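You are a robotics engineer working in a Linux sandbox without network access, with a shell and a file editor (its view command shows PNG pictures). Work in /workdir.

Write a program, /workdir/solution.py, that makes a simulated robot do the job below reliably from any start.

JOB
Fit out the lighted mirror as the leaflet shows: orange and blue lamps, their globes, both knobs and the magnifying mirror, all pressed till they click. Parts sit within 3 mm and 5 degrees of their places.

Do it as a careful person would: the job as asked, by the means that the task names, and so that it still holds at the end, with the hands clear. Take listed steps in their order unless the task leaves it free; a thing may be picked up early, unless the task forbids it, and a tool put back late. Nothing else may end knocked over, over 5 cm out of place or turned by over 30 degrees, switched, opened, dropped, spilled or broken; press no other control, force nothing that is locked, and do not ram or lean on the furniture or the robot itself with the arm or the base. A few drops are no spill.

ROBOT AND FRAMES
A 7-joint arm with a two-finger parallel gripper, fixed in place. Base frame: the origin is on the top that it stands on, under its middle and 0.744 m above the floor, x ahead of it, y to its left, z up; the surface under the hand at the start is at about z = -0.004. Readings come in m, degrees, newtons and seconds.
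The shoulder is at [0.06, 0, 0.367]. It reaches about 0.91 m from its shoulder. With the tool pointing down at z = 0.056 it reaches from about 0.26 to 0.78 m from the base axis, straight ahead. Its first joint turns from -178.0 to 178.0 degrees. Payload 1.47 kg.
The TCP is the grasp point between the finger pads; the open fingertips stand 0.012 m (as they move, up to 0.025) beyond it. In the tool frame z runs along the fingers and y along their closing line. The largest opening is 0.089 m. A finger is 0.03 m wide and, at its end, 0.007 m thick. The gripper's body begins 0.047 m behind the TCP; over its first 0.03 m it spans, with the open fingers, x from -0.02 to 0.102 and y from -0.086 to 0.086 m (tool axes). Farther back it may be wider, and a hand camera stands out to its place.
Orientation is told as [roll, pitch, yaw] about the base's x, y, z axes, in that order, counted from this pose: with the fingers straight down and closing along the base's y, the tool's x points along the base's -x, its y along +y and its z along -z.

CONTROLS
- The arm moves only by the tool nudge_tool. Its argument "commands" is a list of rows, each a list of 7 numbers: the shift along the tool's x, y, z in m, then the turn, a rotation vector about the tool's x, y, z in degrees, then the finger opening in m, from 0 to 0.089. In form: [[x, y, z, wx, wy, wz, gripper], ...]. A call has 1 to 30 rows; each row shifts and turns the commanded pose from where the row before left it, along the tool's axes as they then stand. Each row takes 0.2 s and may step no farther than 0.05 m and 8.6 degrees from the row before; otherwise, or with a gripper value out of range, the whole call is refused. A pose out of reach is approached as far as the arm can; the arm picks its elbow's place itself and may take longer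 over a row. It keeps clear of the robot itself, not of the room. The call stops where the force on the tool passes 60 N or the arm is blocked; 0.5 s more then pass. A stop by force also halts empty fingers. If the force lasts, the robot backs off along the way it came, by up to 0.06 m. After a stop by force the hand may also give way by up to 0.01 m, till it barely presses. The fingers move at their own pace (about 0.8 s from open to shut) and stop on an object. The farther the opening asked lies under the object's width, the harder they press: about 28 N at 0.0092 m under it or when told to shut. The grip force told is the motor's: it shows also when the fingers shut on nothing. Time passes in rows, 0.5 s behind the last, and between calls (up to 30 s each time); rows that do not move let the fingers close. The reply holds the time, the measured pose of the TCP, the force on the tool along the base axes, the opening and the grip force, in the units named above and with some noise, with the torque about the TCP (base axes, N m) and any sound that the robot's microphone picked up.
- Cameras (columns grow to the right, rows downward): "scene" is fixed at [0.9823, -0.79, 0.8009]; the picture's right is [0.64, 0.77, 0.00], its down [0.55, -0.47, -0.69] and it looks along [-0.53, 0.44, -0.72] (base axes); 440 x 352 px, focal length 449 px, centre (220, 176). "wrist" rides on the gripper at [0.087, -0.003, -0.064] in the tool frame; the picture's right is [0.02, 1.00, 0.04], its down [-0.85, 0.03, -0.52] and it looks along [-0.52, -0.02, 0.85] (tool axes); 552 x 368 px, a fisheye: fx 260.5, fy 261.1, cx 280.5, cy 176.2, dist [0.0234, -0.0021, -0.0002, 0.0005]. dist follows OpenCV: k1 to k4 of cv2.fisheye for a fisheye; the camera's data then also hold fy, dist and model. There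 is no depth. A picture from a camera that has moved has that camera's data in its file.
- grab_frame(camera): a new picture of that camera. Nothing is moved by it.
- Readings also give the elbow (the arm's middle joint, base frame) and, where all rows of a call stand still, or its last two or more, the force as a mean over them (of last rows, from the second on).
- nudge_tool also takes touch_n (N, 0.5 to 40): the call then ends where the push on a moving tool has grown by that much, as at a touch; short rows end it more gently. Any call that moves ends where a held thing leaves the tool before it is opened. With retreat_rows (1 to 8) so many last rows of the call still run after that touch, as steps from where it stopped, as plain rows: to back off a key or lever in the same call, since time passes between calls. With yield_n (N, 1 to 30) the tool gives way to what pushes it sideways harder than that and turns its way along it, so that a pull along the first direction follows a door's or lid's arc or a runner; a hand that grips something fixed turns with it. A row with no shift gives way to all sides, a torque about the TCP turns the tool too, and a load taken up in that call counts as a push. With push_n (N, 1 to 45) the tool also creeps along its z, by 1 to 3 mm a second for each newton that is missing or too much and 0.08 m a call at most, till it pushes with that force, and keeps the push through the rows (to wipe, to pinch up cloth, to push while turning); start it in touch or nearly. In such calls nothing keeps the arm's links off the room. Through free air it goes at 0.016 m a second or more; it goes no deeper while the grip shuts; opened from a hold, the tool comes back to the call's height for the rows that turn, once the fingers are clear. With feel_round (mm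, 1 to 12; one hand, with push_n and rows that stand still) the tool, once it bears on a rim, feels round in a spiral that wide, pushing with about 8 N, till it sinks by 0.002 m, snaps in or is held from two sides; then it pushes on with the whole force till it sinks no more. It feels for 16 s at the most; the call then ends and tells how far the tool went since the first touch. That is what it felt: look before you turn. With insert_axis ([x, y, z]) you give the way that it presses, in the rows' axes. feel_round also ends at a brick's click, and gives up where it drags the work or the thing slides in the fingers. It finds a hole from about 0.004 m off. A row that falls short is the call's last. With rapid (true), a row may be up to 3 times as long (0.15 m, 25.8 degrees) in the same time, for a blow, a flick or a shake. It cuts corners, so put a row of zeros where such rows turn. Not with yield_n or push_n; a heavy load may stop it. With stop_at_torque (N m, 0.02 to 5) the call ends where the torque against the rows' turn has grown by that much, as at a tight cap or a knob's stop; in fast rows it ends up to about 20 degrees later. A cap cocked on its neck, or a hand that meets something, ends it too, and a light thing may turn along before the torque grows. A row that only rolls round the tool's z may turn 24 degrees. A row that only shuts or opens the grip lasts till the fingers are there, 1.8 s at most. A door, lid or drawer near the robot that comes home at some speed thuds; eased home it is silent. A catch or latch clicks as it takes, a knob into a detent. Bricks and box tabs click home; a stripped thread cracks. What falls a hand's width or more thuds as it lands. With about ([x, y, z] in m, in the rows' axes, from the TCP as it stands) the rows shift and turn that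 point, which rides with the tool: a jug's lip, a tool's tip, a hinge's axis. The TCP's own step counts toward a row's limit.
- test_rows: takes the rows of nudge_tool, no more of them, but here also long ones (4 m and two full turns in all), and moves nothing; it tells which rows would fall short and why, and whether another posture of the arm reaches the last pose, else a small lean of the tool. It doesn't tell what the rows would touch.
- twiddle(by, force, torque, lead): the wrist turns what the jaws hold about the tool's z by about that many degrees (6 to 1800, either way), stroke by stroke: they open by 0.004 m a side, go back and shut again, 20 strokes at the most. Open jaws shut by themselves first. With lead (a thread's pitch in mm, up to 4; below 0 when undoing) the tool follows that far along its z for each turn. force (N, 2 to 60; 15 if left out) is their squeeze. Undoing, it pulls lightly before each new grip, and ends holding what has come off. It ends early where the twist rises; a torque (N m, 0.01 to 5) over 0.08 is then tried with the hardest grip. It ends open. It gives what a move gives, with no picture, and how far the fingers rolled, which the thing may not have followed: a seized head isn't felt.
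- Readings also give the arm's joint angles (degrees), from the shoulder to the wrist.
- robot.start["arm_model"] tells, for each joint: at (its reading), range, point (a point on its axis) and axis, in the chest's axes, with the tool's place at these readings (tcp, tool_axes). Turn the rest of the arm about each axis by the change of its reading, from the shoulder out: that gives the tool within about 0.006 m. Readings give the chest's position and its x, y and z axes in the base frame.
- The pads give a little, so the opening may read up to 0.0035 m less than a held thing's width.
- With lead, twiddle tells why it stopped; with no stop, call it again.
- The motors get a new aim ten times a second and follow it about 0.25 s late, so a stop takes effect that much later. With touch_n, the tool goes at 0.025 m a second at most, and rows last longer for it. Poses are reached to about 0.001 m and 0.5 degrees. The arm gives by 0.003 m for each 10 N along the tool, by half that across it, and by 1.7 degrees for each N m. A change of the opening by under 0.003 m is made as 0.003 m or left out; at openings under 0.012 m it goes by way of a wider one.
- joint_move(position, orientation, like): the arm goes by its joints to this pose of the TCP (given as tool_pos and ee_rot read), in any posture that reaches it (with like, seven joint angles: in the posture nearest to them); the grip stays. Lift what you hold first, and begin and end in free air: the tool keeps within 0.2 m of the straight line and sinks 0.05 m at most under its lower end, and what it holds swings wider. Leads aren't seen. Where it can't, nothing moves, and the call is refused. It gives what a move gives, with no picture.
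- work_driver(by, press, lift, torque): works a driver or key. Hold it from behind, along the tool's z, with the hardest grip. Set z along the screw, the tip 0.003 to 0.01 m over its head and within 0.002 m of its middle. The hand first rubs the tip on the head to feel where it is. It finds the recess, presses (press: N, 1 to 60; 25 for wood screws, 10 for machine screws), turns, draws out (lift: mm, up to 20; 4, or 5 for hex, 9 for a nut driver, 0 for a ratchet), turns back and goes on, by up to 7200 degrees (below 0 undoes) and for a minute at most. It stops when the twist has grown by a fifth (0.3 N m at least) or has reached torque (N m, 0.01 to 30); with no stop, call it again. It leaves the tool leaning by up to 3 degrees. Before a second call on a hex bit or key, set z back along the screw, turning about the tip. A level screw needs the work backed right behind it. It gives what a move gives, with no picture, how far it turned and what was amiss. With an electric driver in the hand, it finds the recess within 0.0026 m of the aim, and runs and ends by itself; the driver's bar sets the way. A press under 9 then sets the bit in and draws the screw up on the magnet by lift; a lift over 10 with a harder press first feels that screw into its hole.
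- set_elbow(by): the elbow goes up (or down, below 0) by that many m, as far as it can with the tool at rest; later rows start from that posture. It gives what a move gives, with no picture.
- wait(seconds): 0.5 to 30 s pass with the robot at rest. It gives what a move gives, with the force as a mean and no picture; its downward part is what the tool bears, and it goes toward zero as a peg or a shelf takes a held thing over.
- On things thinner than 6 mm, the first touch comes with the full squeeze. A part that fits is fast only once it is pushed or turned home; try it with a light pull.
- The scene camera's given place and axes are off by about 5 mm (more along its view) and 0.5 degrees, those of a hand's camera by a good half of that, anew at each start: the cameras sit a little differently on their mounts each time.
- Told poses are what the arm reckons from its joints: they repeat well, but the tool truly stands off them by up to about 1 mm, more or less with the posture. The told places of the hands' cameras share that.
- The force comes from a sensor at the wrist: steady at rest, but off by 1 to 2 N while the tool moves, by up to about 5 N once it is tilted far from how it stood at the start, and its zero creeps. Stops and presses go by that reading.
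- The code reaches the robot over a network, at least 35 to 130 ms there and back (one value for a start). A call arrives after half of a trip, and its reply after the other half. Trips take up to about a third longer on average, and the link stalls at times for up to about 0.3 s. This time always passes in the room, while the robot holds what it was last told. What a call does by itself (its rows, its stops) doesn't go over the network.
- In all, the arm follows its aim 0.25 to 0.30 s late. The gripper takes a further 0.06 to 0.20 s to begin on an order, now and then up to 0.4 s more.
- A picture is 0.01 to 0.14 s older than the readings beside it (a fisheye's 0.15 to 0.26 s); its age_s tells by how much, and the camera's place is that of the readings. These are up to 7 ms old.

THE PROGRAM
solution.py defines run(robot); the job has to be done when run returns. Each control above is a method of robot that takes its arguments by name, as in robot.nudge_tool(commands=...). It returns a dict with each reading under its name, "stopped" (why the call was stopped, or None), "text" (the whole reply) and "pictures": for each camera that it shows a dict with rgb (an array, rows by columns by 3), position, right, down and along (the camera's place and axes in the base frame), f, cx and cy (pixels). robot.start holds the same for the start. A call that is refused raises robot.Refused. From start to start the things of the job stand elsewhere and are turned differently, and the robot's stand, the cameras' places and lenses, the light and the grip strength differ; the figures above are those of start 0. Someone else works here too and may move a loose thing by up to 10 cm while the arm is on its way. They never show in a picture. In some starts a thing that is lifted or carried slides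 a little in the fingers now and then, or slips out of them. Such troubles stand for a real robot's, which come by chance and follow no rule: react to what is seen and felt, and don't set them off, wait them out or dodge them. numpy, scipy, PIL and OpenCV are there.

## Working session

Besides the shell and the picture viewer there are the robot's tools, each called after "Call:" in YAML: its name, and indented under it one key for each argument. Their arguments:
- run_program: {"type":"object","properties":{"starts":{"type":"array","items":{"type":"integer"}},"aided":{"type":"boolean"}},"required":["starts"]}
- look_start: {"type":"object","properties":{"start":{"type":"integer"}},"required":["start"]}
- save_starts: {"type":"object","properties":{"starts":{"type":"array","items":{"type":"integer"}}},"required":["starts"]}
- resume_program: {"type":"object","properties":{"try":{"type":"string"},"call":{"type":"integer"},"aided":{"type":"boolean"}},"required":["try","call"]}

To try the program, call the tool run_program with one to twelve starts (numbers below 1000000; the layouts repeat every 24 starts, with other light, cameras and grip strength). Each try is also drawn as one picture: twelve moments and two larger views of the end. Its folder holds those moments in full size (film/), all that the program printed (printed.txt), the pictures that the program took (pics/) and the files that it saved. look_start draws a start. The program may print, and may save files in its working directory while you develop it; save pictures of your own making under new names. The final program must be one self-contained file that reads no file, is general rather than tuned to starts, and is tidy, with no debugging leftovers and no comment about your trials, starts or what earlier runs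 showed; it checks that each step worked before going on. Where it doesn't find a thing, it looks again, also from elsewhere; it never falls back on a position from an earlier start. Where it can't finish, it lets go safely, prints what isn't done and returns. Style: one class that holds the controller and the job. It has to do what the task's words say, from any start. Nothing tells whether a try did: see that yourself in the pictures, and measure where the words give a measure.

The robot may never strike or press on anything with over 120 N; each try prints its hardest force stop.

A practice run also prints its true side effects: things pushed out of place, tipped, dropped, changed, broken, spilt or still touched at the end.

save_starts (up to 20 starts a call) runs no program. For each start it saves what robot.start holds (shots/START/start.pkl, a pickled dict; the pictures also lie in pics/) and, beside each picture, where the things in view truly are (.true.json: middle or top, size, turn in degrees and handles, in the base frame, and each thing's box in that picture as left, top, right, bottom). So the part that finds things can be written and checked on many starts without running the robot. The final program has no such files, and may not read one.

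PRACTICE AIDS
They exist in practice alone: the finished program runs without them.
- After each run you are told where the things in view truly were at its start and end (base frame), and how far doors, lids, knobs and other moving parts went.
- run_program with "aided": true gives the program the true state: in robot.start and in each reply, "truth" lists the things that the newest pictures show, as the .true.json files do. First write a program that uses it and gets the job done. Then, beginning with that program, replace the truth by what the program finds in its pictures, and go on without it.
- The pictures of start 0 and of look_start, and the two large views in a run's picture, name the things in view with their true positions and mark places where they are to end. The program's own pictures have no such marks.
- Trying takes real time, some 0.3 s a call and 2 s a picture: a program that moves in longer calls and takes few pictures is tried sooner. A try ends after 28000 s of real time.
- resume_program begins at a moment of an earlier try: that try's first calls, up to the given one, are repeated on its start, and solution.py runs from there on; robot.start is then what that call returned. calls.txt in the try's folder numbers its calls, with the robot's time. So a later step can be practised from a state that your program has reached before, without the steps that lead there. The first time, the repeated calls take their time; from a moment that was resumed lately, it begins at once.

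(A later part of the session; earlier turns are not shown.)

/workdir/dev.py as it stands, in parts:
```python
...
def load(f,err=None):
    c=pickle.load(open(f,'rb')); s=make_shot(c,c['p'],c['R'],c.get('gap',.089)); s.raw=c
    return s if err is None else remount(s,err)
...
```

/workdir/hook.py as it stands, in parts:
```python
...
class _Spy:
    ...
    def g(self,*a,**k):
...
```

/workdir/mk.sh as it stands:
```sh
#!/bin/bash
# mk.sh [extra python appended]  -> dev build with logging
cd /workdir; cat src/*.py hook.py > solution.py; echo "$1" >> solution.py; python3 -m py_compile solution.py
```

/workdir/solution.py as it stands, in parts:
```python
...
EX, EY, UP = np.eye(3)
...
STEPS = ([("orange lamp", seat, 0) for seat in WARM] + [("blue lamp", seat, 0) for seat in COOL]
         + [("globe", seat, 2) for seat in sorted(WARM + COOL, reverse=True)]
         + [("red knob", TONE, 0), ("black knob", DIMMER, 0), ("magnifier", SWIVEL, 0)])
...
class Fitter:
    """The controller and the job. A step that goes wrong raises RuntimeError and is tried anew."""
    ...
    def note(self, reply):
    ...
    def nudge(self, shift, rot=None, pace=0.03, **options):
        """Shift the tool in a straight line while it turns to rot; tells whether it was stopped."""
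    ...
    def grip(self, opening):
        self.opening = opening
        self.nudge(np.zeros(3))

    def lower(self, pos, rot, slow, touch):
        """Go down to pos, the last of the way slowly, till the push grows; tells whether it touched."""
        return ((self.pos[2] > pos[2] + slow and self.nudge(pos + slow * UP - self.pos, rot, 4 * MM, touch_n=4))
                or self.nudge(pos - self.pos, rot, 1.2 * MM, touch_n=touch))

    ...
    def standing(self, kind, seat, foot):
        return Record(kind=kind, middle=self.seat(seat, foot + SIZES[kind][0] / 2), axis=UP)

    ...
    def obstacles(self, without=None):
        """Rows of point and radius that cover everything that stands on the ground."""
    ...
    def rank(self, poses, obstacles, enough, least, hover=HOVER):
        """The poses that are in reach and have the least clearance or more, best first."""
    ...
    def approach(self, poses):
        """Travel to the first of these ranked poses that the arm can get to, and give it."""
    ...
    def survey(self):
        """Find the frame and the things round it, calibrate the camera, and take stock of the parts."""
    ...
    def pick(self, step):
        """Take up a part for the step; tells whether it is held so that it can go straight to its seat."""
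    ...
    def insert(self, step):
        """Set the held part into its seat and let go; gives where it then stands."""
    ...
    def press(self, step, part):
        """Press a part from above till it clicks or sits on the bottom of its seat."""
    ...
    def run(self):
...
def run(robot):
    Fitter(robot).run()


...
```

Call:
run_program:
  starts: [0,1,22,12]
  aided: true

```text
start 0: the program ran to its end; ended at 1856 s after 1209 calls; force stops 0; side effects: none; picture: runs/022_start0/film.png
truly, at the start (base frame, m): mirror frame middle [0.489, -0.277, 0.022], turned 97.0 degrees; warm lamp middle [0.4, 0.088, 0.003], turned 161.0 degrees; lamp globe middle [0.641, -0.569, 0.025], turned -23.0 degrees; cool lamp middle [0.348, 0.087, 0.003], turned 11.0 degrees; lamp globe middle [0.642, -0.51, 0.025], turned -94.0 degrees; warm lamp middle [0.469, -0.111, 0.011], turned 85.0 degrees; lamp globe middle [0.354, -0.654, 0.014], turned 177.0 degrees; cool lamp middle [0.389, 0.06, 0.003], turned 104.0 degrees; lamp globe middle [0.398, -0.478, 0.025], turned 18.0 degrees; cool lamp middle [0.516, -0.094, 0.011], turned 179.0 degrees; lamp globe middle [0.228, -0.569, 0.017], turned 171.0 degrees; warm lamp middle [0.584, 0.034, 0.011], turned 84.0 degrees; lamp globe middle [0.483, -0.486, 0.025], turned -150.0 degrees; cool lamp middle [0.457, 0.1, 0.003], turned 141.0 degrees; lamp globe middle [0.327, -0.226, 0.025], turned 118.0 degrees; warm lamp middle [0.419, 0.011, 0.011], turned 148.0 degrees
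truly, at the end (base frame, m): mirror frame middle [0.485, -0.269, 0.022], turned 94.0 degrees; warm lamp middle [0.385, -0.169, 0.047], turned 72.0 degrees; lamp globe middle [0.522, -0.159, 0.052], turned 22.0 degrees; cool lamp middle [0.39, -0.24, 0.047], turned -102.0 degrees; lamp globe middle [0.39, -0.24, 0.052], turned -99.0 degrees; warm lamp middle [0.537, -0.373, 0.047], turned 50.0 degrees; lamp globe middle [0.538, -0.373, 0.052], turned 173.0 degrees; cool lamp middle [0.396, -0.312, 0.047], turned -148.0 degrees; lamp globe middle [0.385, -0.17, 0.052], turned 50.0 degrees; cool lamp middle [0.469, -0.378, 0.047], turned 51.0 degrees; lamp globe middle [0.396, -0.311, 0.052], turned -160.0 degrees; warm lamp middle [0.521, -0.159, 0.047], turned 158.0 degrees; lamp globe middle [0.401, -0.382, 0.052], turned -151.0 degrees; cool lamp middle [0.453, -0.164, 0.047], turned 76.0 degrees; lamp globe middle [0.468, -0.377, 0.052], turned 112.0 degrees; warm lamp middle [0.401, -0.383, 0.047], turned -110.0 degrees
Trouble with a blue lamp: the part isn't where it was.
Trouble with a globe: the part isn't where it was.
Trouble with a globe: the part isn't where it was.
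Trouble with a globe: the part isn't where it was.
Trouble with a red knob: the part isn't where it was.
Trouble with a red knob: the part isn't where it was.
All parts are fitted.
calls 1209 secs 2551

start 1: the program ran to its end; ended at 646 s after 476 calls; force stops 0; side effects: vanity lamp4 on the floor; vanity lamp6 on the floor; vanity lamp7 is still touched; lamp mirror board was pushed out of place; picture: runs/022_start1/film.png
truly, at the start (base frame, m): mirror frame middle [0.509, -0.262, 0.024], turned 92.0 degrees; warm lamp middle [0.456, 0.036, 0.012], turned -125.0 degrees; lamp globe middle [0.645, -0.584, 0.027], turned -131.0 degrees; cool lamp middle [0.496, -0.041, 0.012], turned 95.0 degrees; lamp globe middle [0.638, -0.486, 0.027], turned -45.0 degrees; warm lamp middle [0.456, -0.089, 0.012], turned 173.0 degrees; lamp globe middle [0.373, -0.468, 0.027], turned 61.0 degrees; cool lamp middle [0.514, 0.116, 0.004], turned -3.0 degrees; lamp globe middle [0.42, -0.585, 0.027], turned -129.0 degrees; cool lamp middle [0.631, -0.008, 0.012], turned 128.0 degrees; lamp globe middle [0.351, -0.63, 0.019], turned -140.0 degrees; warm lamp middle [0.345, -0.08, 0.012], turned 83.0 degrees; lamp globe middle [0.352, -0.221, 0.027], turned 117.0 degrees; cool lamp middle [0.559, 0.065, 0.012], turned 36.0 degrees; lamp globe middle [0.35, -0.372, 0.027], turned 3.0 degrees; warm lamp middle [0.563, 0.023, 0.012], turned 42.0 degrees
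truly, at the end (base frame, m): mirror frame middle [0.496, -0.07, 0.035], turned 97.0 degrees; warm lamp middle [0.389, 0.025, 0.066], turned -101.0 degrees; lamp globe middle [0.664, -0.463, 0.027], turned -129.0 degrees; cool lamp middle [0.496, 0.083, 0.012], turned -79.0 degrees; lamp globe middle [0.652, -0.355, 0.027], turned -42.0 degrees; warm lamp middle [0.415, -0.191, 0.051], turned -100.0 degrees; lamp globe middle [0.387, -0.35, 0.027], turned 64.0 degrees; cool lamp middle [0.488, 0.219, 0.005], turned 169.0 degrees; lamp globe middle [0.44, -0.465, 0.027], turned -126.0 degrees; cool lamp middle [1.183, -0.239, -0.735], turned -133.0 degrees; lamp globe middle [0.351, -0.63, 0.019], turned -140.0 degrees; warm lamp middle [0.434, 0.21, 0.005], turned 112.0 degrees; lamp globe middle [0.301, -0.135, 0.016], turned -53.0 degrees; cool lamp middle [1.158, 0.128, -0.735], turned 27.0 degrees; lamp globe middle [0.359, -0.256, 0.027], turned 6.0 degrees; warm lamp middle [0.514, 0.047, 0.098], turned -105.0 degrees
Trouble with a orange lamp: the fingers didn't close on the part.
Trouble with a orange lamp: the part has left the fingers.
Trouble with a orange lamp: the part doesn't go into its seat.
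While recovering: no clear pose is in reach.
Trouble with a orange lamp: the part doesn't go into its seat.
While recovering: no clear pose is in reach.
Trouble with a orange lamp: the part doesn't go into its seat.
While recovering: no clear pose is in reach.
Trouble with a orange lamp: the part doesn't go into its seat.
While recovering: no clear pose is in reach.
Trouble with a orange lamp: the part doesn't go into its seat.
While recovering: no clear pose is in reach.
Trouble with a orange lamp: the part doesn't go into its seat.
While recovering: no clear pose is in reach.
Trouble with a orange lamp: the part doesn't go into its seat.
While recovering: no clear pose is in reach.
Trouble with a orange lamp: the part doesn't go into its seat.
While recovering: no clear pose is in reach.
Trouble with a orange lamp: the part doesn't go into its seat.
While recovering: no clear pose is in reach.
Trouble with a orange lamp: the part doesn't go into its seat.
While recovering: no clear pose is in reach.
Trouble with a orange lamp: the part doesn't go into its seat.
While recovering: no clear pose is in reach.
Stopped: a orange lamp couldn't be fitted. Not fitted: orange lamp, blue lamp, blue lamp, blue lamp, blue lamp, globe, globe, globe, globe, globe, globe, globe, globe, red knob, black knob, magnifier.
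calls 476 secs 727

start 22: the program ran to its end; ended at 110 s after 91 calls; force stops 0; side effects: none; picture: runs/022_start22/film.png
truly, at the start (base frame, m): mirror frame middle [0.362, -0.31, 0.019], turned 92.0 degrees; warm lamp middle [0.51, -0.148, 0.006], turned 13.0 degrees; lamp globe middle [0.495, -0.584, 0.022], turned -165.0 degrees; cool lamp middle [0.449, 0.088, 0.0], turned 81.0 degrees; lamp globe middle [0.498, -0.51, 0.022], turned -122.0 degrees; warm lamp middle [0.285, -0.044, 0.008], turned 110.0 degrees; lamp globe middle [0.412, -0.743, 0.011], turned 49.0 degrees; cool lamp middle [0.197, -0.073, 0.008], turned 175.0 degrees; lamp globe middle [0.166, -0.631, 0.014], turned -176.0 degrees; cool lamp middle [0.43, -0.047, 0.008], turned 168.0 degrees; lamp globe middle [0.208, -0.377, 0.022], turned -12.0 degrees; warm lamp middle [0.313, 0.008, 0.0], turned 66.0 degrees; lamp globe middle [0.228, -0.584, 0.022], turned -34.0 degrees; cool lamp middle [0.334, -0.135, 0.008], turned -1.0 degrees; lamp globe middle [0.248, -0.704, 0.011], turned -8.0 degrees; warm lamp middle [0.193, 0.04, 0.0], turned 135.0 degrees
truly, at the end (base frame, m): mirror frame middle [0.362, -0.31, 0.019], turned 92.0 degrees; warm lamp middle [0.51, -0.148, 0.006], turned 13.0 degrees; lamp globe middle [0.495, -0.584, 0.022], turned -165.0 degrees; cool lamp middle [0.449, 0.088, 0.0], turned 81.0 degrees; lamp globe middle [0.498, -0.51, 0.022], turned -122.0 degrees; warm lamp middle [0.285, -0.044, 0.008], turned 110.0 degrees; lamp globe middle [0.412, -0.743, 0.011], turned 49.0 degrees; cool lamp middle [0.197, -0.073, 0.008], turned 175.0 degrees; lamp globe middle [0.166, -0.631, 0.014], turned -176.0 degrees; cool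 lamp middle [0.43, -0.047, 0.008], turned 168.0 degrees; lamp globe middle [0.208, -0.377, 0.022], turned -12.0 degrees; warm lamp middle [0.313, 0.008, 0.0], turned 66.0 degrees; lamp globe middle [0.228, -0.584, 0.022], turned -34.0 degrees; cool lamp middle [0.334, -0.135, 0.008], turned -1.0 degrees; lamp globe middle [0.248, -0.704, 0.011], turned -8.0 degrees; warm lamp middle [0.193, 0.04, 0.0], turned 135.0 degrees
Stopped: no clear pose is in reach. Not fitted: orange lamp, orange lamp, orange lamp, orange lamp, blue lamp, blue lamp, blue lamp, blue lamp, globe, globe, globe, globe, globe, globe, globe, globe, red knob, black knob, magnifier.
calls 86 secs 102

start 12: the program ran to its end; ended at 1020 s after 716 calls; force stops 0; side effects: vanity lamp3 is still touched; picture: runs/022_start12/film.png
truly, at the start (base frame, m): mirror frame middle [0.389, -0.436, 0.02], turned 79.0 degrees; warm lamp middle [0.533, -0.135, 0.009], turned 16.0 degrees; lamp globe middle [0.506, -0.674, 0.023], turned -122.0 degrees; cool lamp middle [0.393, -0.101, 0.009], turned 100.0 degrees; lamp globe middle [0.421, -0.636, 0.023], turned -5.0 degrees; warm lamp middle [0.26, -0.115, 0.009], turned 119.0 degrees; lamp globe middle [0.276, -0.586, 0.023], turned 133.0 degrees; cool lamp middle [0.522, -0.07, 0.006], turned 64.0 degrees; lamp globe middle [0.229, -0.398, 0.023], turned -88.0 degrees; cool lamp middle [0.309, -0.007, 0.001], turned 57.0 degrees; lamp globe middle [0.312, -0.734, 0.023], turned 135.0 degrees; warm lamp middle [0.349, -0.114, 0.009], turned 70.0 degrees; lamp globe middle [0.354, -0.646, 0.023], turned -166.0 degrees; cool lamp middle [0.269, -0.038, 0.001], turned -84.0 degrees; lamp globe middle [0.117, -0.734,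 0.011], turned 123.0 degrees; warm lamp middle [0.486, -0.153, 0.009], turned 128.0 degrees
truly, at the end (base frame, m): mirror frame middle [0.387, -0.434, 0.02], turned 78.0 degrees; warm lamp middle [0.407, -0.549, 0.045], turned 53.0 degrees; lamp globe middle [0.506, -0.674, 0.023], turned -122.0 degrees; cool lamp middle [0.393, -0.101, 0.009], turned 100.0 degrees; lamp globe middle [0.421, -0.636, 0.023], turned -5.0 degrees; warm lamp middle [0.272, -0.52, 0.045], turned 1.0 degrees; lamp globe middle [0.275, -0.586, 0.023], turned 130.0 degrees; cool lamp middle [0.522, -0.07, 0.294], turned 64.0 degrees; lamp globe middle [0.229, -0.398, 0.023], turned -88.0 degrees; cool lamp middle [0.309, -0.007, 0.001], turned 57.0 degrees; lamp globe middle [0.312, -0.734, 0.023], turned 135.0 degrees; warm lamp middle [0.453, -0.337, 0.045], turned -43.0 degrees; lamp globe middle [0.354, -0.646, 0.023], turned -166.0 degrees; cool lamp middle [0.288, -0.449, 0.045], turned 165.0 degrees; lamp globe middle [0.117, -0.734, 0.011], turned 123.0 degrees; warm lamp middle [0.318, -0.308, 0.045], turned 41.0 degrees
Trouble with a orange lamp: no clear pose is in reach.
Trouble with a orange lamp: the part isn't where it was.
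Trouble with a orange lamp: no clear pose is in reach.
Trouble with a orange lamp: there is no room for the fingers.
Trouble with a orange lamp: the fingers didn't get down to the part.
Trouble with a orange lamp: the fingers didn't get down to the part.
Trouble with a orange lamp: the fingers didn't get down to the part.
Trouble with a orange lamp: the fingers didn't get down to the part.
Trouble with a orange lamp: the fingers didn't get down to the part.
Trouble with a blue lamp: no clear pose is in reach.
Trouble with a blue lamp: no clear pose is in reach.
Trouble with a blue lamp: the part isn't where it was.
Trouble with a blue lamp: no clear pose is in reach.
While recovering: no clear pose is in reach.
Trouble with a blue lamp: no clear pose is in reach.
While recovering: no clear pose is in reach.
Trouble with a blue lamp: no clear pose is in reach.
While recovering: no clear pose is in reach.
Trouble with a blue lamp: no clear pose is in reach.
While recovering: no clear pose is in reach.
Trouble with a blue lamp: no clear pose is in reach.
While recovering: no clear pose is in reach.
Trouble with a blue lamp: no clear pose is in reach.
While recovering: no clear pose is in reach.
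Trouble with a blue lamp: no clear pose is in reach.
While recovering: no clear pose is in reach.
Trouble with a blue lamp: no clear pose is in reach.
While recovering: no clear pose is in reach.
Trouble with a blue lamp: no clear pose is in reach.
While recovering: no clear pose is in reach.
Trouble with a blue lamp: no clear pose is in reach.
While recovering: no clear pose is in reach.
Trouble with a blue lamp: no clear pose is in reach.
While recovering: no clear pose is in reach.
Stopped: a blue lamp couldn't be fitted. Not fitted: blue lamp, blue lamp, blue lamp, globe, globe, globe, globe, globe, globe, globe, globe, red knob, black knob, magnifier.
calls 713 secs 1014
```

```bash
cd /workdir; cat > ins.py <<'E'
import sys,re,glob
for d in sys.argv[1:]:
  for f in sorted(glob.glob(f'runs/{d}*/log.txt' if '_' not in d else f'runs/{d}/log.txt')):
    T=open(f).read(); print(f)
    for blk in re.split(r'\n(?=.*> insert)',T)[1:]:
        blk=re.split(r'> fit_step|> pick',blk)[0]; g=lambda p,b=blk:(re.findall(p,b) or [''])[0]
        pr=blk.split('> press')[1] if '> press' in blk else ''
        F=[float(x.split()[-1]) for x in re.findall(r'F \[([^\]]*)\]',pr)]
        print(blk[:9],g(r'insert \[(\w+)')[:3],g(r'pitch(\S+)'),'|fr',g(r'fit_frame (\[.*)'),'|ih',g(r'inhand [a-z ]*(.*)'),'|feel',g(r'first touch: (\[[^\]]*\])').replace('0.00','.'),'snap'*blk.count('snap'),max(F,default=''),g(r'! (.*)'))
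E
python3 ins.py 022_start0 022_start1 022_start12 | tr -s ' ' | cut -c1-150 | head -42
```

```text
runs/022_start0/log.txt
 152 240 ora -52 |fr [-1.6 -0.9 0. ] 0.1deg s0.78 |ih [-3. 0.2 3. ] [ 2. 1.5 -2.6] 0.46 |feel [-.08, -.09, -0.01] snap 1.3 
 193 307 ora -53 |fr [ 0.4 -0.8 0. ] 0.2deg s0.82 |ih [-4.9 0.4 3.1] [ 2.7 0. -3.7] 0.50 |feel [-.13, .24, -.83] snap 20.1 
 265 408 ora 64 |fr [-0.1 1.1 0. ] 0.1deg s0.96 |ih [-2.4 -0.1 2.2] [ 0.5 -4.8 1.1] 0.63 |feel [-.06, .28, -.71] snap 18.3 
 340 512 ora 63 |fr [ 0. -0.2 0. ] 0.1deg s0.94 |ih [0.3 0.5 0.5] [-0.5 -2.5 -0.9] 0.60 |feel [-.07, .16, -.65] snap 16.3 
 381 574 blu 61 |fr [0.4 0.1 0. ] 0.1deg s0.95 |ih [-0.8 -0.3 -0.6] [-1.2 -5.8 -2.2] 0.60 |feel [-.18, .48, -.01] snap 17.2 
 451 713 blu -49 |fr [-0.3 -0.1 0. ] 0.0deg s0.85 |ih [-3.9 0.3 3.5] [ 0.4 1.6 -0.5] 0.45 |feel [.55, .41, -.1] snap 13.2 
 521 851 blu 64 |fr [0.1 0.5 0. ] 0.1deg s0.93 |ih [ 2.2 -0.2 -1.9] [ 0.5 -2.5 1. ] 0.63 |feel snap 19.3 
 564 918 blu -54 |fr [0.6 0.3 0. ] 0.2deg s0.80 |ih [-3.7 0.8 3.5] [ 3.1 -1.9 -4.4] 0.52 |feel [.13, -.08, -.09] snap 18.8 
 621 1045 glo 0 |fr [-0.4 1.2 0. ] 0.3deg s0.92 |ih [0.7 0.9 4.5] [ 2.7 -7.1 0. ] 0.67 |feel [-.13, .06, -.69] 50.5 
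 663 1126 glo 0 |fr [ 0.2 -0.2 0. ] 0.0deg s0.92 |ih [-3.5 -0.6 6.2] [ -3.9 -10.7 -0. ] 0.64 |feel 48.7 
 708 1212 glo 30 |fr [-0.3 -0. 0. ] 0.0deg s0.91 |ih [1. 0.3 1.9] [ 0.8 -10.7 0.5] 0.64 |feel 47.2 
 754 1298 glo 15 |fr [0.2 0.1 0. ] 0.0deg s0.94 |ih [ 0.7 -0.2 -0.3] [-0.2 -2.9 -0. ] 0.66 |feel 48.8 
 801 1384 glo 42 |fr [0.1 0.2 0. ] 0.1deg s0.92 |ih [ 2. -0.1 -2.5] [-1.1 -0.8 -1. ] 0.67 |feel 50.5 
 884 1524 glo 0 |fr [0.2 0.7 0. ] 0.0deg s0.82 |ih [-1.9 -0.3 3.3] [-0.8 -5. -0. ] 0.72 |feel 50.0 
 927 1644 glo 0 |fr [ 0.2 -0. 0. ] 0.0deg s0.92 |ih [-2. 0.2 2. ] [-1.7 -5.1 -0. ] 0.72 |feel [-.25, .33, .02] 48.5 
1010 1876 glo 63 |fr [-0.2 0.6 0. ] 0.0deg s0.87 |ih [ 0.2 -0.1 3.5] [-0.9 -7.2 -1.9] 0.63 |feel 44.4 
1095 2116 red 0 |fr [-0.9 0. 0. ] 0.1deg s0.89 |ih [-5. 0.5 3.9] [ 5. -2.7 0. ] 0.58 |feel [-.4, .12, 0.0] snap 34.5 
1140 2343 bla 0 |fr [-0.1 -0.1 0. ] 0.0deg s0.86 |ih [-4.4 0.3 4. ] [ 0.2 -1.1 0. ] 0.57 |feel snap 32.3 
1185 2480 mag 0 |fr [-0.7 -0.3 0. ] 0.1deg s0.80 |ih [-3.2 -0.1 2.7] [ 0.4 -2. 0. ] 0.82 |feel snap 16.5 
runs/022_start1/log.txt
 148 241 ora -46 |fr [-0.4 -0.5 0. ] 0.0deg s0.86 |ih [-0.1 0.9 0.1] [ 0.9 -2.5 -1. ] 0.60 |feel [-.18, -.34, -.85] snap 21.8 
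 213 340 ora 63 |fr [-0.9 0. 0. ] 0.0deg s0.96 |ih [-1.1 0.4 -0.7] [ 0.8 -12.5 1.6] 0.61 |feel snap 27.0 
 256 406 ora -44 |fr [0.1 0.3 0. ] 0.1deg s0.86 |ih [-7.2 3.5 7.3] [-9.8 3.1 9.7] 0.57 |feel snap 27.2 
 308 485 ora -4 |fr [-3.8 -9.8 0. ] 5.2deg s0.24 |ih [-8.5 -0. 7.3] [ 4. -11.8 -0.3] 0.80 |feel approach the part has left the fingers
 343 532 ora 0 |fr [ 4.4 -10.5 0. ] 2.8deg s0.22 |ih [-1.7 2.2 3.7] [-5.2 -2.6 -0. ] 0.76 |feel insert the part doesn't go into its seat
 359 563 ora 0 |fr [-4.4 -5. 0. ] 1.4deg s0.61 |ih [-2.9 0.5 5.7] [ 2.5 -0.8 0. ] 0.55 |feel insert the part doesn't go into its seat
 371 580 ora 0 |fr [-3.1 -4.8 0. ] 1.1deg s0.63 |ih [-2.5 0.6 6. ] [ 2.4 -1.4 0. ] 0.58 |feel insert the part doesn't go into its seat
 383 595 ora 0 |fr [-4.6 -7.4 0. ] 1.4deg s0.62 |ih [-3.2 0.5 5.9] [ 2.6 -0.5 0. ] 0.59 |feel insert the part doesn't go into its seat
 395 610 ora 0 |fr [-4.5 -5.3 0. ] 1.7deg s0.62 |ih [-2.7 0.5 5.6] [ 2.3 -0.9 0. ] 0.57 |feel insert the part doesn't go into its seat
 407 625 ora 0 |fr [-5. -6.7 0. ] 1.7deg s0.61 |ih [-4.6 0.6 7.6] [3. 0.7 0. ] 0.61 |feel insert the part doesn't go into its seat
 419 642 ora 0 |fr [-3.9 -5. 0. ] 1.5deg s0.61 |ih [-3. 0.3 6.1] [ 2.8 -0.5 0. ] 0.54 |feel insert the part doesn't go into its seat
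 431 659 ora 0 |fr [-3.7 -5.4 0. ] 1.1deg s0.61 |ih [-3. 0.5 5.6] [ 3.6 -0.5 0. ] 0.60 |feel insert the part doesn't go into its seat
 443 676 ora 0 |fr [-3.8 -4.5 0. ] 1.3deg s0.61 |ih [-4. 0. 6.8] [ 2.9 -0.1 0. ] 0.52 |feel insert the part doesn't go into its seat
 455 693 ora 0 |fr [-4.3 -4.6 0. ] 1.6deg s0.62 |ih [-2.9 0.6 6.4] [ 2.4 -0.3 0. ] 0.61 |feel insert the part doesn't go into its seat
 467 712 ora 0 |fr [-4.8 -5.2 0. ] 1.6deg s0.61 |ih [-3.2 0.5 6.2] [ 3.2 -0.1 0. ] 0.59 |feel insert the part doesn't go into its seat
runs/022_start12/log.txt
 164 250 ora 66 |fr [ 0.8 -0.5 0. ] 0.2deg s0.82 |ih [-1.7 0.3 0.9] [-0.6 -0.2 -1.3] 0.60 |feel snap 13.9 
 206 312 ora -33 |fr [-0.8 -1. 0. ] 0.1deg s0.97 |ih [-4. 0.1 4.6] [-1.3 4.3 0.8] 0.59 |feel snap 13.2 
 243 368 ora 67 |fr [0.4 0.1 0. ] 0.1deg s0.96 |ih [-2.8 -0.7 2. ] [ 0.9 -2.4 2.1] 0.60 |feel [-.3, .34, -.08] snap 15.3 
 523 730 ora 63 |fr [-0.6 -0.6 0. ] 0.2deg s0.94 |ih [ 2.9 0.1 -4.7] [-0.2 -3.8 -0.3] 0.51 |feel [-.11, .01, -.11] snap 0.3 
 610 856 blu 36 |fr |ih |feel approach no clear pose is in reach
```

```bash
cd /workdir && grep -n -e '! ' runs/022_start1/log.txt | head -6; awk '/left the fingers/{f=1} f' runs/022_start1/log.txt | grep -v -e '> approach' -e shot | head -62 | tr -s ' ' | cut -c1-190
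```

```text
285: 193  318   ! pick the fingers didn't close on the part
484: 315  497       ! approach the part has left the fingers
485: 315  497      ! look_at the part has left the fingers
486: 315  497     ! find_frame the part has left the fingers
487: 315  497    ! check_frame the part has left the fingers
488: 315  497   ! insert the part has left the fingers
 315 497 ! approach the part has left the fingers
 315 497 ! look_at the part has left the fingers
 315 497 ! find_frame the part has left the fingers
 315 497 ! check_frame the part has left the fingers
 315 497 ! insert the part has left the fingers
 315 497 > recover [orange lamp, [106, -43.1], 0]
 316 498 . nudge [ 525.6 -220. 400.4] F [0. 0.4 0. ] g0.0 
 316 498 > pick [orange lamp, [106, -43.1], 0]
 316 498 > locate orange lamp
 316 498 > search orange lamp
 316 498 > look_at [ 529.5 -219.5 30.8] 0.26 [[0, 0.08]]
 317 499 . nudge [ 524.7 -219.6 400.6] F [ 0.1 -0.1 0.2] g88.9 
 318 501 . joint [ 536.7 -182.2 213.4] F [0.2 0.4 0.8] g88.9 [-21 18 1 111 -2 54 -18] 
 319 501 . joint [ 536.8 -182.2 213.7] F [0.4 0.4 0.3] g88.9 [-21 18 1 111 -2 54 -18] 
 319 501 < approach pose[ 536.5 -182.5 213.9] yaw-180 pitch-5 roll0 gap89 cost5.1 room20.0
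 322 503 . nudge [ 536.6 -263.4 213.7] F [0.4 0.5 0.4] g88.9 
 324 509 orange lamp@[ 492.1 -285. 52.3] ax[-85 -41 32] s0.77 l0.62
 324 509 > look_at [ 492.1 -285. 52.3] 0.19 [[0, 0.11], [-0.08, -0.055]]
 325 513 . joint [ 499.1 -232.7 171.3] F [0. 0.5 0. ] g88.9 [-26 20 -1 117 -2 46 -25] 
 326 513 . joint [ 499.2 -232.9 171.2] F [0.1 0.4 0.2] g88.9 [-26 20 -1 117 -2 47 -25] 
 326 513 < approach pose[ 499. -233. 171.] yaw-180 pitch-5 roll0 gap89 cost5.1 room20.0
 329 515 . nudge [ 499.4 -342.7 170.7] F [-0.2 0.1 0.3] g88.9 
 332 517 . nudge [ 418.7 -287.9 171. ] F [ 0. 0.5 -0.1] g88.9 
 334 519 orange lamp@[ 489.5 -286.5 56.4] ax[ 0 0 100] s0.93 l0.74
 335 522 . nudge [ 419.1 -288.1 171. ] F [0.1 0.2 0.3] g26.4 
 336 523 . joint [ 490. -286.8 134. ] F [0. 0.4 0.2] g26.4 [-31 25 -2 117 1 37 -34] 
 337 523 . joint [ 489.5 -286.9 133.9] F [0.3 0.2 0.5] g26.4 [-31 25 -1 117 1 36 -34] 
 337 523 < approach pose[ 489.5 -286.5 84.2] yaw-180 pitch0 roll0 gap26 cost0.1 room20.0
 339 524 fit fit_part [-1.9 -0.2 -3.3] 0.0deg s0.87
 339 524 fit fit_part [-0.1 -0.1 -0.2] 0.0deg s0.94
 340 526 . nudge [ 489.3 -287. 89.9] F [-0.3 0.7 0.3] g26.4 
 341 527 . nudge [ 489.5 -286.2 85. ] F [0. 0.3 0.4] g26.4 
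 342 529 . nudge [ 489.3 -286.5 84.9] F [-0.2 -0.6 0.2] g14.3 
 343 532 . nudge [ 489.1 -285.6 133.5] F [-0.3 1.4 -9.9] g15.2 
 343 532 < pick True
 343 532 > insert [orange lamp, [106, -43.1], 0]
 344 536 . joint [ 549.2 -152. 128.2] F [-0.4 0.8 -8.1] g15.2 [-17 25 0 118 0 35 -32] 
 344 536 < approach pose[ 549.7 -151.7 78.6] yaw-165 pitch0 roll0 gap22 cost0.0 room12.9
 344 536 > look_in_hand
 345 539 . wait [ 549.4 -151.7 128.4] F [-0.2 1.3 -8.2] g15.2 heard: thud, thud
 346 540 fit fit_frame [ 4.4 -10.5 0. ] 2.8deg s0.22
 346 540 < inhand orange lamp [-1.7 2.2 3.7] [-5.2 -2.6 -0. ] 0.76
 346 540 > check_frame
 346 540 > look_at [ 509. -262. 30.8] 0.28 []
 347 545 . joint [ 523.3 -263.8 231.7] F [0.3 0.3 0.1] g15.2 [-28 21 0 104 -2 58 -27] heard: pop, thud, thud, thud
 347 545 < approach pose[ 523.6 -265. 232.3] yaw-180 pitch-5 roll0 gap89 cost5.1 room20.0
 349 547 fit fit_frame [-29.3 13.7 0. ] 4.3deg s0.22
 349 547 > find_frame
 349 547 > look_at [ 394.7 -143.6 0. ] 0.55 [] [160]
 350 549 . joint [ 504.2 -187.8 449. ] F [0.2 0.4 0.1] g14.7 [-22 5 0 89 0 90 -2] 
 350 549 < approach pose[ 504.2 -186.7 450. ] yaw-200 pitch-4 roll0 gap89 cost5.2 room20.0
 352 552 fit fit_frame [-0.6 -2.1 0. ] 1.2deg s0.80
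 352 552 > look_at [491.8 -66.7 30.8] 0.28 []
 353 554 . joint [507.2 -69.8 231.3] F [0.1 0.4 0.2] g14.7 [-14 7 5 123 -2 53 -6] 
 354 555 . joint [507.2 -70.1 231.7] F [0.2 0.3 0.2] g14.7 [-14 7 5 123 -2 53 -6] 
 354 555 < approach pose[506.4 -69.7 232.3] yaw-180 pitch-5 roll0 gap89 cost5.2 room20.0
 356 557 fit fit_frame [-4.5 -0.3 0. ] 1.9deg s0.66
 357 559 . joint [512.5 47.6 128.5] F [-0.1 0.5 0.1] g14.3 [ 5 17 0 132 0 30 -8] 
 357 559 < approach pose[512.6 47.9 78.6] yaw-165 pitch0 roll0 gap22 cost0.1 room12.9
 358 561 . nudge [512.3 47.6 108.1] F [0.1 0.4 0.6] g14.3 STOP
 358 561 ! insert the part doesn't go into its seat
 358 561 > recover [orange lamp, [106, -43.1], 0]
```

```bash
cd /workdir && cat > resume.py <<'E'
"""resume.py RUN CALL [extra.py] : dev build that starts from the logged state at the first pick/insert event >= CALL"""
import sys,pickle,base64,zlib,subprocess
SH,EV=pickle.load(open(f'runs/{sys.argv[1]}/log.pkl','rb'))
e=next(e for e in EV if e[1]>=int(sys.argv[2]) and e[0] in('pick','insert')); print('event',e[0],'call',e[1])
code="_ST=%r\ndef _sv(self):\n    import base64,zlib; vars(self).update(_pk.loads(zlib.decompress(base64.b64decode(_ST)))); self.note(self.robot.start); _N[0]=%d; STEPS[:]=[s for s in STEPS if s not in self.done]\nFitter.survey=_sv\n"%(base64.b64encode(zlib.compress(pickle.dumps(e[2]))),e[1])
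subprocess.run(['./mk.sh']); open('solution.py','a').write(code+(open(sys.argv[3]).read() if len(sys.argv)>3 else ''))
E
cat > x1.py <<'E'
def _run(self):
    self.survey()
    for g in range(2):
        steps=[s for s in STEPS if s[0]=='globe' and s not in self.done]
        self.pick(steps[0])
        for step in steps:
            held=self.held
            try:
                part=self.insert(step); rot=self.rot
                self.press(step,part)
            except RuntimeError as e:
                print(g,step,e); self.nudge(.05*UP); continue
            print(g,step,'z %.1f'%(part.middle[2]*1e3),self.clicked)
            if self.clicked or step is steps[-1]: self.done.append(step); break
            pose=self.approach(self.rank([Record(pos=self.standing(*step).middle-rot@held.middle,rot=rot,gap=.05,cost=0)],self.obstacles(),.004,-.01))
            self.grip(.05); self.lower(pose.pos,rot,.004,4); self.grip(0); self.held=held; self.nudge(.05*UP,pace=.01)
Fitter.run=_run
E
python3 resume.py 022_start0 570 x1.py; grep -n -B3 -m1 'fit_step .globe' runs/022_start0/log.txt; sed -n '1,3p;578,584p' runs/022_start0/calls.txt | cut -c1-100
```

```text
event pick call 585
898- 583  995    . nudge [ 457.5 -169.5   89.6] F [-0.9 -0.5 15. ] g0.0   
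899- 584  998    . nudge [ 456.7 -169.3   88.6] F [-0.4 -0.6 18.8] g0.0    heard: snap
900- 585 1000    . nudge [ 456.2 -168.4  117.1] F [-0.2 -0.4  0.3] g0.0   
901: 585 1000  > fit_step [globe, [106, 91.5], 2]
1 1.4 s nudge_tool
2 3.2 s joint_move
3 5.0 s joint_move
578 913.1 s joint_move
579 914.0 s joint_move
580 917.1 s nudge_tool
581 919.0 s nudge_tool
582 920.3 s nudge_tool
583 921.7 s nudge_tool
584 923.2 s nudge_tool
```

Call:
resume_program:
  try: "022_start0"
  call: 585
  aided: true

```text
start 0: the program ran to its end; ended at 1185 s after 167 calls; force stops 0; side effects: none; picture: runs/023_start0/film.png
truly, at the start (base frame, m): mirror frame middle [0.489, -0.277, 0.022], turned 97.0 degrees; warm lamp middle [0.4, 0.088, 0.003], turned 161.0 degrees; lamp globe middle [0.641, -0.569, 0.025], turned -23.0 degrees; cool lamp middle [0.348, 0.087, 0.003], turned 11.0 degrees; lamp globe middle [0.642, -0.51, 0.025], turned -94.0 degrees; warm lamp middle [0.469, -0.111, 0.011], turned 85.0 degrees; lamp globe middle [0.354, -0.654, 0.014], turned 177.0 degrees; cool lamp middle [0.389, 0.06, 0.003], turned 104.0 degrees; lamp globe middle [0.398, -0.478, 0.025], turned 18.0 degrees; cool lamp middle [0.516, -0.094, 0.011], turned 179.0 degrees; lamp globe middle [0.228, -0.569, 0.017], turned 171.0 degrees; warm lamp middle [0.584, 0.034, 0.011], turned 84.0 degrees; lamp globe middle [0.483, -0.486, 0.025], turned -150.0 degrees; cool lamp middle [0.457, 0.1, 0.003], turned 141.0 degrees; lamp globe middle [0.327, -0.226, 0.025], turned 118.0 degrees; warm lamp middle [0.419, 0.011, 0.011], turned 148.0 degrees
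truly, at the end (base frame, m): mirror frame middle [0.489, -0.272, 0.022], turned 94.0 degrees; warm lamp middle [0.389, -0.172, 0.047], turned 72.0 degrees; lamp globe middle [0.641, -0.569, 0.025], turned -23.0 degrees; cool lamp middle [0.394, -0.243, 0.047], turned -102.0 degrees; lamp globe middle [0.643, -0.51, 0.025], turned -94.0 degrees; warm lamp middle [0.541, -0.375, 0.047], turned 50.0 degrees; lamp globe middle [0.354, -0.654, 0.014], turned 177.0 degrees; cool lamp middle [0.4, -0.315, 0.047], turned -148.0 degrees; lamp globe middle [0.4, -0.315, 0.052], turned 37.0 degrees; cool lamp middle [0.473, -0.381, 0.047], turned 51.0 degrees; lamp globe middle [0.228, -0.569, 0.017], turned 171.0 degrees; warm lamp middle [0.525, -0.162, 0.047], turned 158.0 degrees; lamp globe middle [0.389, -0.172, 0.052], turned -137.0 degrees; cool lamp middle [0.457, -0.167, 0.047], turned 76.0 degrees; lamp globe middle [0.328, -0.226, 0.025], turned 118.0 degrees; warm lamp middle [0.405, -0.386, 0.047], turned -110.0 degrees
0 ('globe', (106, 91.5), 2) z 55.1 True
1 ('globe', (106, 24.2), 2) z 52.3 False
1 ('globe', (106, -43.1), 2) z 52.3 False
1 ('globe', (35.5, 91.5), 2) z 52.6 False
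1 ('globe', (-35.5, 91.5), 2) z 53.8 True
calls 752 secs 1168
```

```bash
cd /workdir && f(){ grep -e '\. nudge' -e '> insert' -e '> press' -e '< locate' -e '< approach.*gap4' -e 'fit_frame' | tr -s ' ' | cut -c1-150; }; cat runs/023_start0/log.txt | f | awk '/g0.0/{z++; if(z>3 && !/heard/) next} !/g0.0/{z=0} !/g88|g50|g49/' ; echo ---- 022; awk '$1>=600 && $1<=643' runs/022_start0/log.txt | f | head -16
```

```text
 597 855 < locate [globe@[ 483.5 -486.7 26.9] ax[ 0 0 100] s0.86 l0.70, [shot591, shot594, shot597]]
 598 858 . nudge [ 410.3 -490. 142.9] F [ 0. -0.5 0.7] g48.8 
 599 859 < approach pose[ 483.5 -486.7 42.1] yaw-180 pitch0 roll0 gap49 cost0.1 room18.1
 602 863 . nudge [ 484.8 -485.4 46.1] F [-0.1 -0.5 0.1] g48.8 
 603 864 . nudge [ 484. -486.5 42.5] F [ 0.3 -0.5 0.4] g48.8 
 604 867 . nudge [ 484.1 -486.6 42.8] F [ 0.2 -0.6 0.5] g37.2 
 605 869 . nudge [ 483.6 -486.4 92.6] F [ 0.1 -0.4 0.2] g37.2 
 605 869 > insert [globe, [106, 91.5], 2]
 609 875 < approach pose[ 390.3 -173.4 69.6] yaw-165 pitch0 roll0 gap45 cost0.3 room11.5
 611 877 fit fit_frame [-0.8 1.5 0. ] 0.3deg s0.94
 612 880 . nudge [ 390.5 -172.8 83.4] F [-0.2 -0.3 0.4] g37.2 
 613 884 . nudge [ 390.3 -172.7 77.1] F [-0.2 -0.4 0.8] g37.2 STOP
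 614 890 . nudge [ 390. -172. 71.] F [-0.2 0. 0.9] g36.7 STOP the tool went since the first touch: [-0.0005, 0.0005, -0.0056] stopped in row 5: it san
 615 892 . nudge [ 390. -172. 70.9] F [ 0.1 -0.3 0.2] g45.5 
 616 893 . nudge [ 389.8 -172. 121.2] F [ 0.1 -0.4 0.1] g45.5 
 616 893 > press [globe, [106, 91.5], 2] globe@[ 389.6 -172.1 55.1] ax[ 0 0 100] s1.00 l1.00
 617 894 . nudge [ 390.1 -172.1 121.1] F [ 0.2 -0.5 0.2] g0.0 
 619 897 . nudge [ 389.5 -171.8 102.2] F [-0.2 -0.6 0.5] g0.0 
 620 898 . nudge [ 390. -172.1 99.4] F [ 0. -0.4 0.4] g0.0 STOP
 625 913 . nudge [ 389. -171.6 97.9] F [ 0.4 1.3 36.9] g0.0 heard: snap
 637 925 < locate [globe@[ 398. -478. 25.7] ax[ 0 0 100] s0.82 l0.68, [shot631, shot634, shot637]]
 638 928 . nudge [ 324.7 -481.8 144. ] F [ 0.3 -0.7 0.4] g48.8 
 639 929 < approach pose[ 398. -478. 40.9] yaw-180 pitch0 roll0 gap49 cost0.1 room13.6
 642 933 . nudge [ 397.9 -477.8 46. ] F [ 0.3 -0.7 0. ] g48.8 
 643 934 . nudge [ 398. -478.3 42.2] F [ 0.1 -0.4 0.5] g48.8 
 644 936 . nudge [ 398. -478.3 42.2] F [ 0.1 -0.5 0.8] g36.5 
 645 938 . nudge [ 398.1 -477.8 91.7] F [ 0.1 -0.4 0.1] g36.5 
 645 938 > insert [globe, [106, 24.2], 2]
 647 941 < approach pose[ 458. -168.7 70.3] yaw-150 pitch0 roll0 gap45 cost0.2 room11.5
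 649 943 fit fit_frame [-0.4 1.3 0. ] 0.2deg s0.92
 650 947 . nudge [ 457.7 -168.7 85.1] F [ 0.6 -0.3 0. ] g36.5 
 651 951 . nudge [ 459. -169.1 77. ] F [ 0.1 -0.3 0.4] g36.5 STOP
 652 962 . nudge [ 457.6 -166.3 68.8] F [ 0.2 -0.3 1. ] g36.0 STOP the tool went since the first touch: [-0.0013, 0.0026, -0.0079] stopped in row 5: i
 653 964 . nudge [ 457.6 -166.5 68.7] F [ 0.2 -0.3 0.3] g44.7 
 654 965 . nudge [ 457.7 -166.6 119. ] F [ 0.4 -0.6 0.1] g44.7 
 654 965 > press [globe, [106, 24.2], 2] globe@[ 457.5 -166.6 52.3] ax[ 0 1 100] s1.00 l1.00
 655 965 . nudge [ 457.8 -166.6 118.9] F [ 0.4 -0.4 0. ] g0.0 
 657 968 . nudge [ 458.3 -167.5 102.8] F [ 0.4 -0.4 0.1] g0.0 
 658 970 . nudge [ 457.6 -167.2 97.8] F [ 0.1 -0.4 0.3] g0.0 STOP
 670 999 fit fit_frame [-0.2 1.4 0. ] 0.2deg s0.95
 676 1007 . nudge [ 457.8 -167.2 68.4] F [ 0.3 -0.5 0.4] g35.5 
 677 1010 . nudge [ 457.6 -167.4 118.9] F [ 0.1 0. -0.1] g35.5 
 677 1010 > insert [globe, [106, -43.1], 2]
 679 1012 < approach pose[ 525.4 -162.4 70.3] yaw-150 pitch0 roll0 gap45 cost0.1 room11.5
 681 1014 fit fit_frame [-0.4 -0.2 0. ] 0.0deg s0.89
 682 1017 . nudge [ 525.5 -162.6 85.5] F [ 0. -0.3 0.1] g35.5 
 683 1022 . nudge [ 526.4 -162.2 68.8] F [-0.8 0.2 4.4] g35.5 
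 684 1024 . nudge [ 526.2 -162.2 68.7] F [ 0.2 -0.2 0.3] g44.5 
 685 1025 . nudge [ 526. -162.2 116.4] F [ 0.4 -0.7 0.4] g44.5 
 685 1025 > press [globe, [106, -43.1], 2] globe@[ 526.4 -162.2 52.3] ax[ 0 0 100] s1.00 l1.00
 686 1026 . nudge [ 525.5 -161.9 116.6] F [ 0.3 -0.7 0.1] g0.0 
 689 1030 . nudge [ 526.6 -162.4 102.2] F [ 0.1 -0.5 0.6] g0.0 
 690 1033 . nudge [ 526.3 -162. 97.9] F [ 0.3 -0.7 0.4] g0.0 STOP
 705 1072 . nudge [ 525.9 -162.6 69. ] F [ 0.3 -0.6 0.5] g35.5 
 706 1075 . nudge [ 525. -162.3 118.7] F [ 0.4 -0.7 0.1] g35.5 
 706 1075 > insert [globe, [35.5, 91.5], 2]
 708 1077 < approach pose[ 394.7 -243.5 70.3] yaw-165 pitch0 roll0 gap45 cost0.1 room11.5
 710 1079 fit fit_frame [-0.2 -0. 0. ] 0.0deg s0.95
 711 1082 . nudge [ 394.8 -243.5 84.4] F [ 0.4 -0.5 0.1] g35.5 
 712 1088 . nudge [ 395.4 -243.6 69.1] F [ 0.5 -1. 0.4] g35.5 STOP
 713 1090 . nudge [ 394.9 -243.5 69.1] F [ 0.2 -0.4 0.2] g45.5 
 714 1091 . nudge [ 394.6 -243.6 118.8] F [ 0.3 -0.1 0.3] g45.5 
 714 1091 > press [globe, [35.5, 91.5], 2] globe@[ 395.2 -243.6 52.6] ax[ 0 0 100] s1.00 l1.00
 715 1092 . nudge [ 394.8 -243.7 118.7] F [ 0.4 -0.3 0.3] g0.0 
 718 1095 . nudge [ 394.9 -244.1 102.2] F [ 0.5 -0.5 0.2] g0.0 
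 719 1098 . nudge [ 395.8 -243.9 97.9] F [ 0.1 -0.9 0.3] g0.0 STOP
 733 1128 . nudge [ 394.7 -243.4 68.8] F [ 0.3 -0.4 0.4] g35.5 
 734 1130 . nudge [ 394.9 -243.8 119.3] F [ 0.2 -0.8 0. ] g35.5 
 734 1130 > insert [globe, [-35.5, 91.5], 2]
 735 1132 < approach pose[ 400. -315.2 70.3] yaw-165 pitch0 roll0 gap45 cost0.1 room11.5
 737 1134 fit fit_frame [ 0.1 -0.1 0. ] 0.0deg s0.96
 738 1137 . nudge [ 400.1 -315.1 85.5] F [ 0.3 -0.4 0.3] g35.5 
 739 1142 . nudge [ 400.7 -315.2 70.3] F [ 0. -0.2 1.4] g35.5 STOP
 740 1143 . nudge [ 400.7 -315.3 70.1] F [ 0.4 -0.9 0.8] g45.2 
 741 1144 . nudge [ 400. -315.1 120.7] F [ 0.5 -0.8 0.3] g45.2 
 741 1144 > press [globe, [-35.5, 91.5], 2] globe@[ 400.6 -315.4 53.8] ax[ 0 1 100] s1.00 l1.00
 742 1145 . nudge [ 400.2 -315.3 120.7] F [ 0.4 -0.7 0.1] g0.0 
 745 1149 . nudge [ 400.7 -315.5 103.9] F [ 0.3 -0.3 0.5] g0.0 
 746 1151 . nudge [ 400.7 -315.7 99.2] F [ 0.4 -0.3 1.7] g0.0 STOP
 751 1166 . nudge [ 400.1 -315.1 98.2] F [ 0.5 -0.3 30.8] g0.0 heard: snap
---- 022
 601 1020 . nudge [ 483.5 -486.9 111.9] F [-0.5 -0.2 0.1] g48.8 
 602 1021 . nudge [ 483.8 -487.2 112.3] F [-0.2 -0.4 0.1] g88.7 
 607 1025 . nudge [ 404.7 -537.4 143.7] F [ 0.1 -0.5 1. ] g88.7 
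 610 1027 . nudge [ 324.1 -480.7 143.4] F [ 0.3 -0.6 0.5] g88.7 
 612 1031 < locate [globe@[ 398.1 -478.1 26.6] ax[ 0 0 100] s0.83 l0.71, [shot606, shot609, shot612]]
 613 1034 . nudge [ 324.5 -481.2 143.4] F [ 0.5 -0.7 0.6] g48.8 
 615 1036 < approach pose[ 398.1 -478.1 41.8] yaw-180 pitch0 roll0 gap49 cost0.1 room14.5
 618 1039 . nudge [ 397.8 -478.6 47.3] F [ 0. -0.4 0. ] g48.8 
 619 1040 . nudge [ 397.7 -477.6 42.2] F [-0.3 -0.5 0.2] g48.8 
 620 1043 . nudge [ 397.7 -477.7 42.4] F [-0.3 -0.5 0.6] g36.5 
 621 1045 . nudge [ 397.3 -477.5 91.9] F [ 0.1 -0.4 -0.2] g36.5 
 621 1045 > insert [globe, [106, 91.5], 2]
 623 1049 < approach pose[ 389.7 -173.6 69.6] yaw-150 pitch0 roll0 gap45 cost0.3 room11.5
 625 1051 fit fit_frame [-0.4 1.2 0. ] 0.3deg s0.92
 626 1055 . nudge [ 388.7 -173.1 84.2] F [ 0.4 -0.5 0.4] g36.5 
 627 1058 . nudge [ 389. -173.2 76.4] F [-0.2 -0.5 0.4] g36.5 STOP
```

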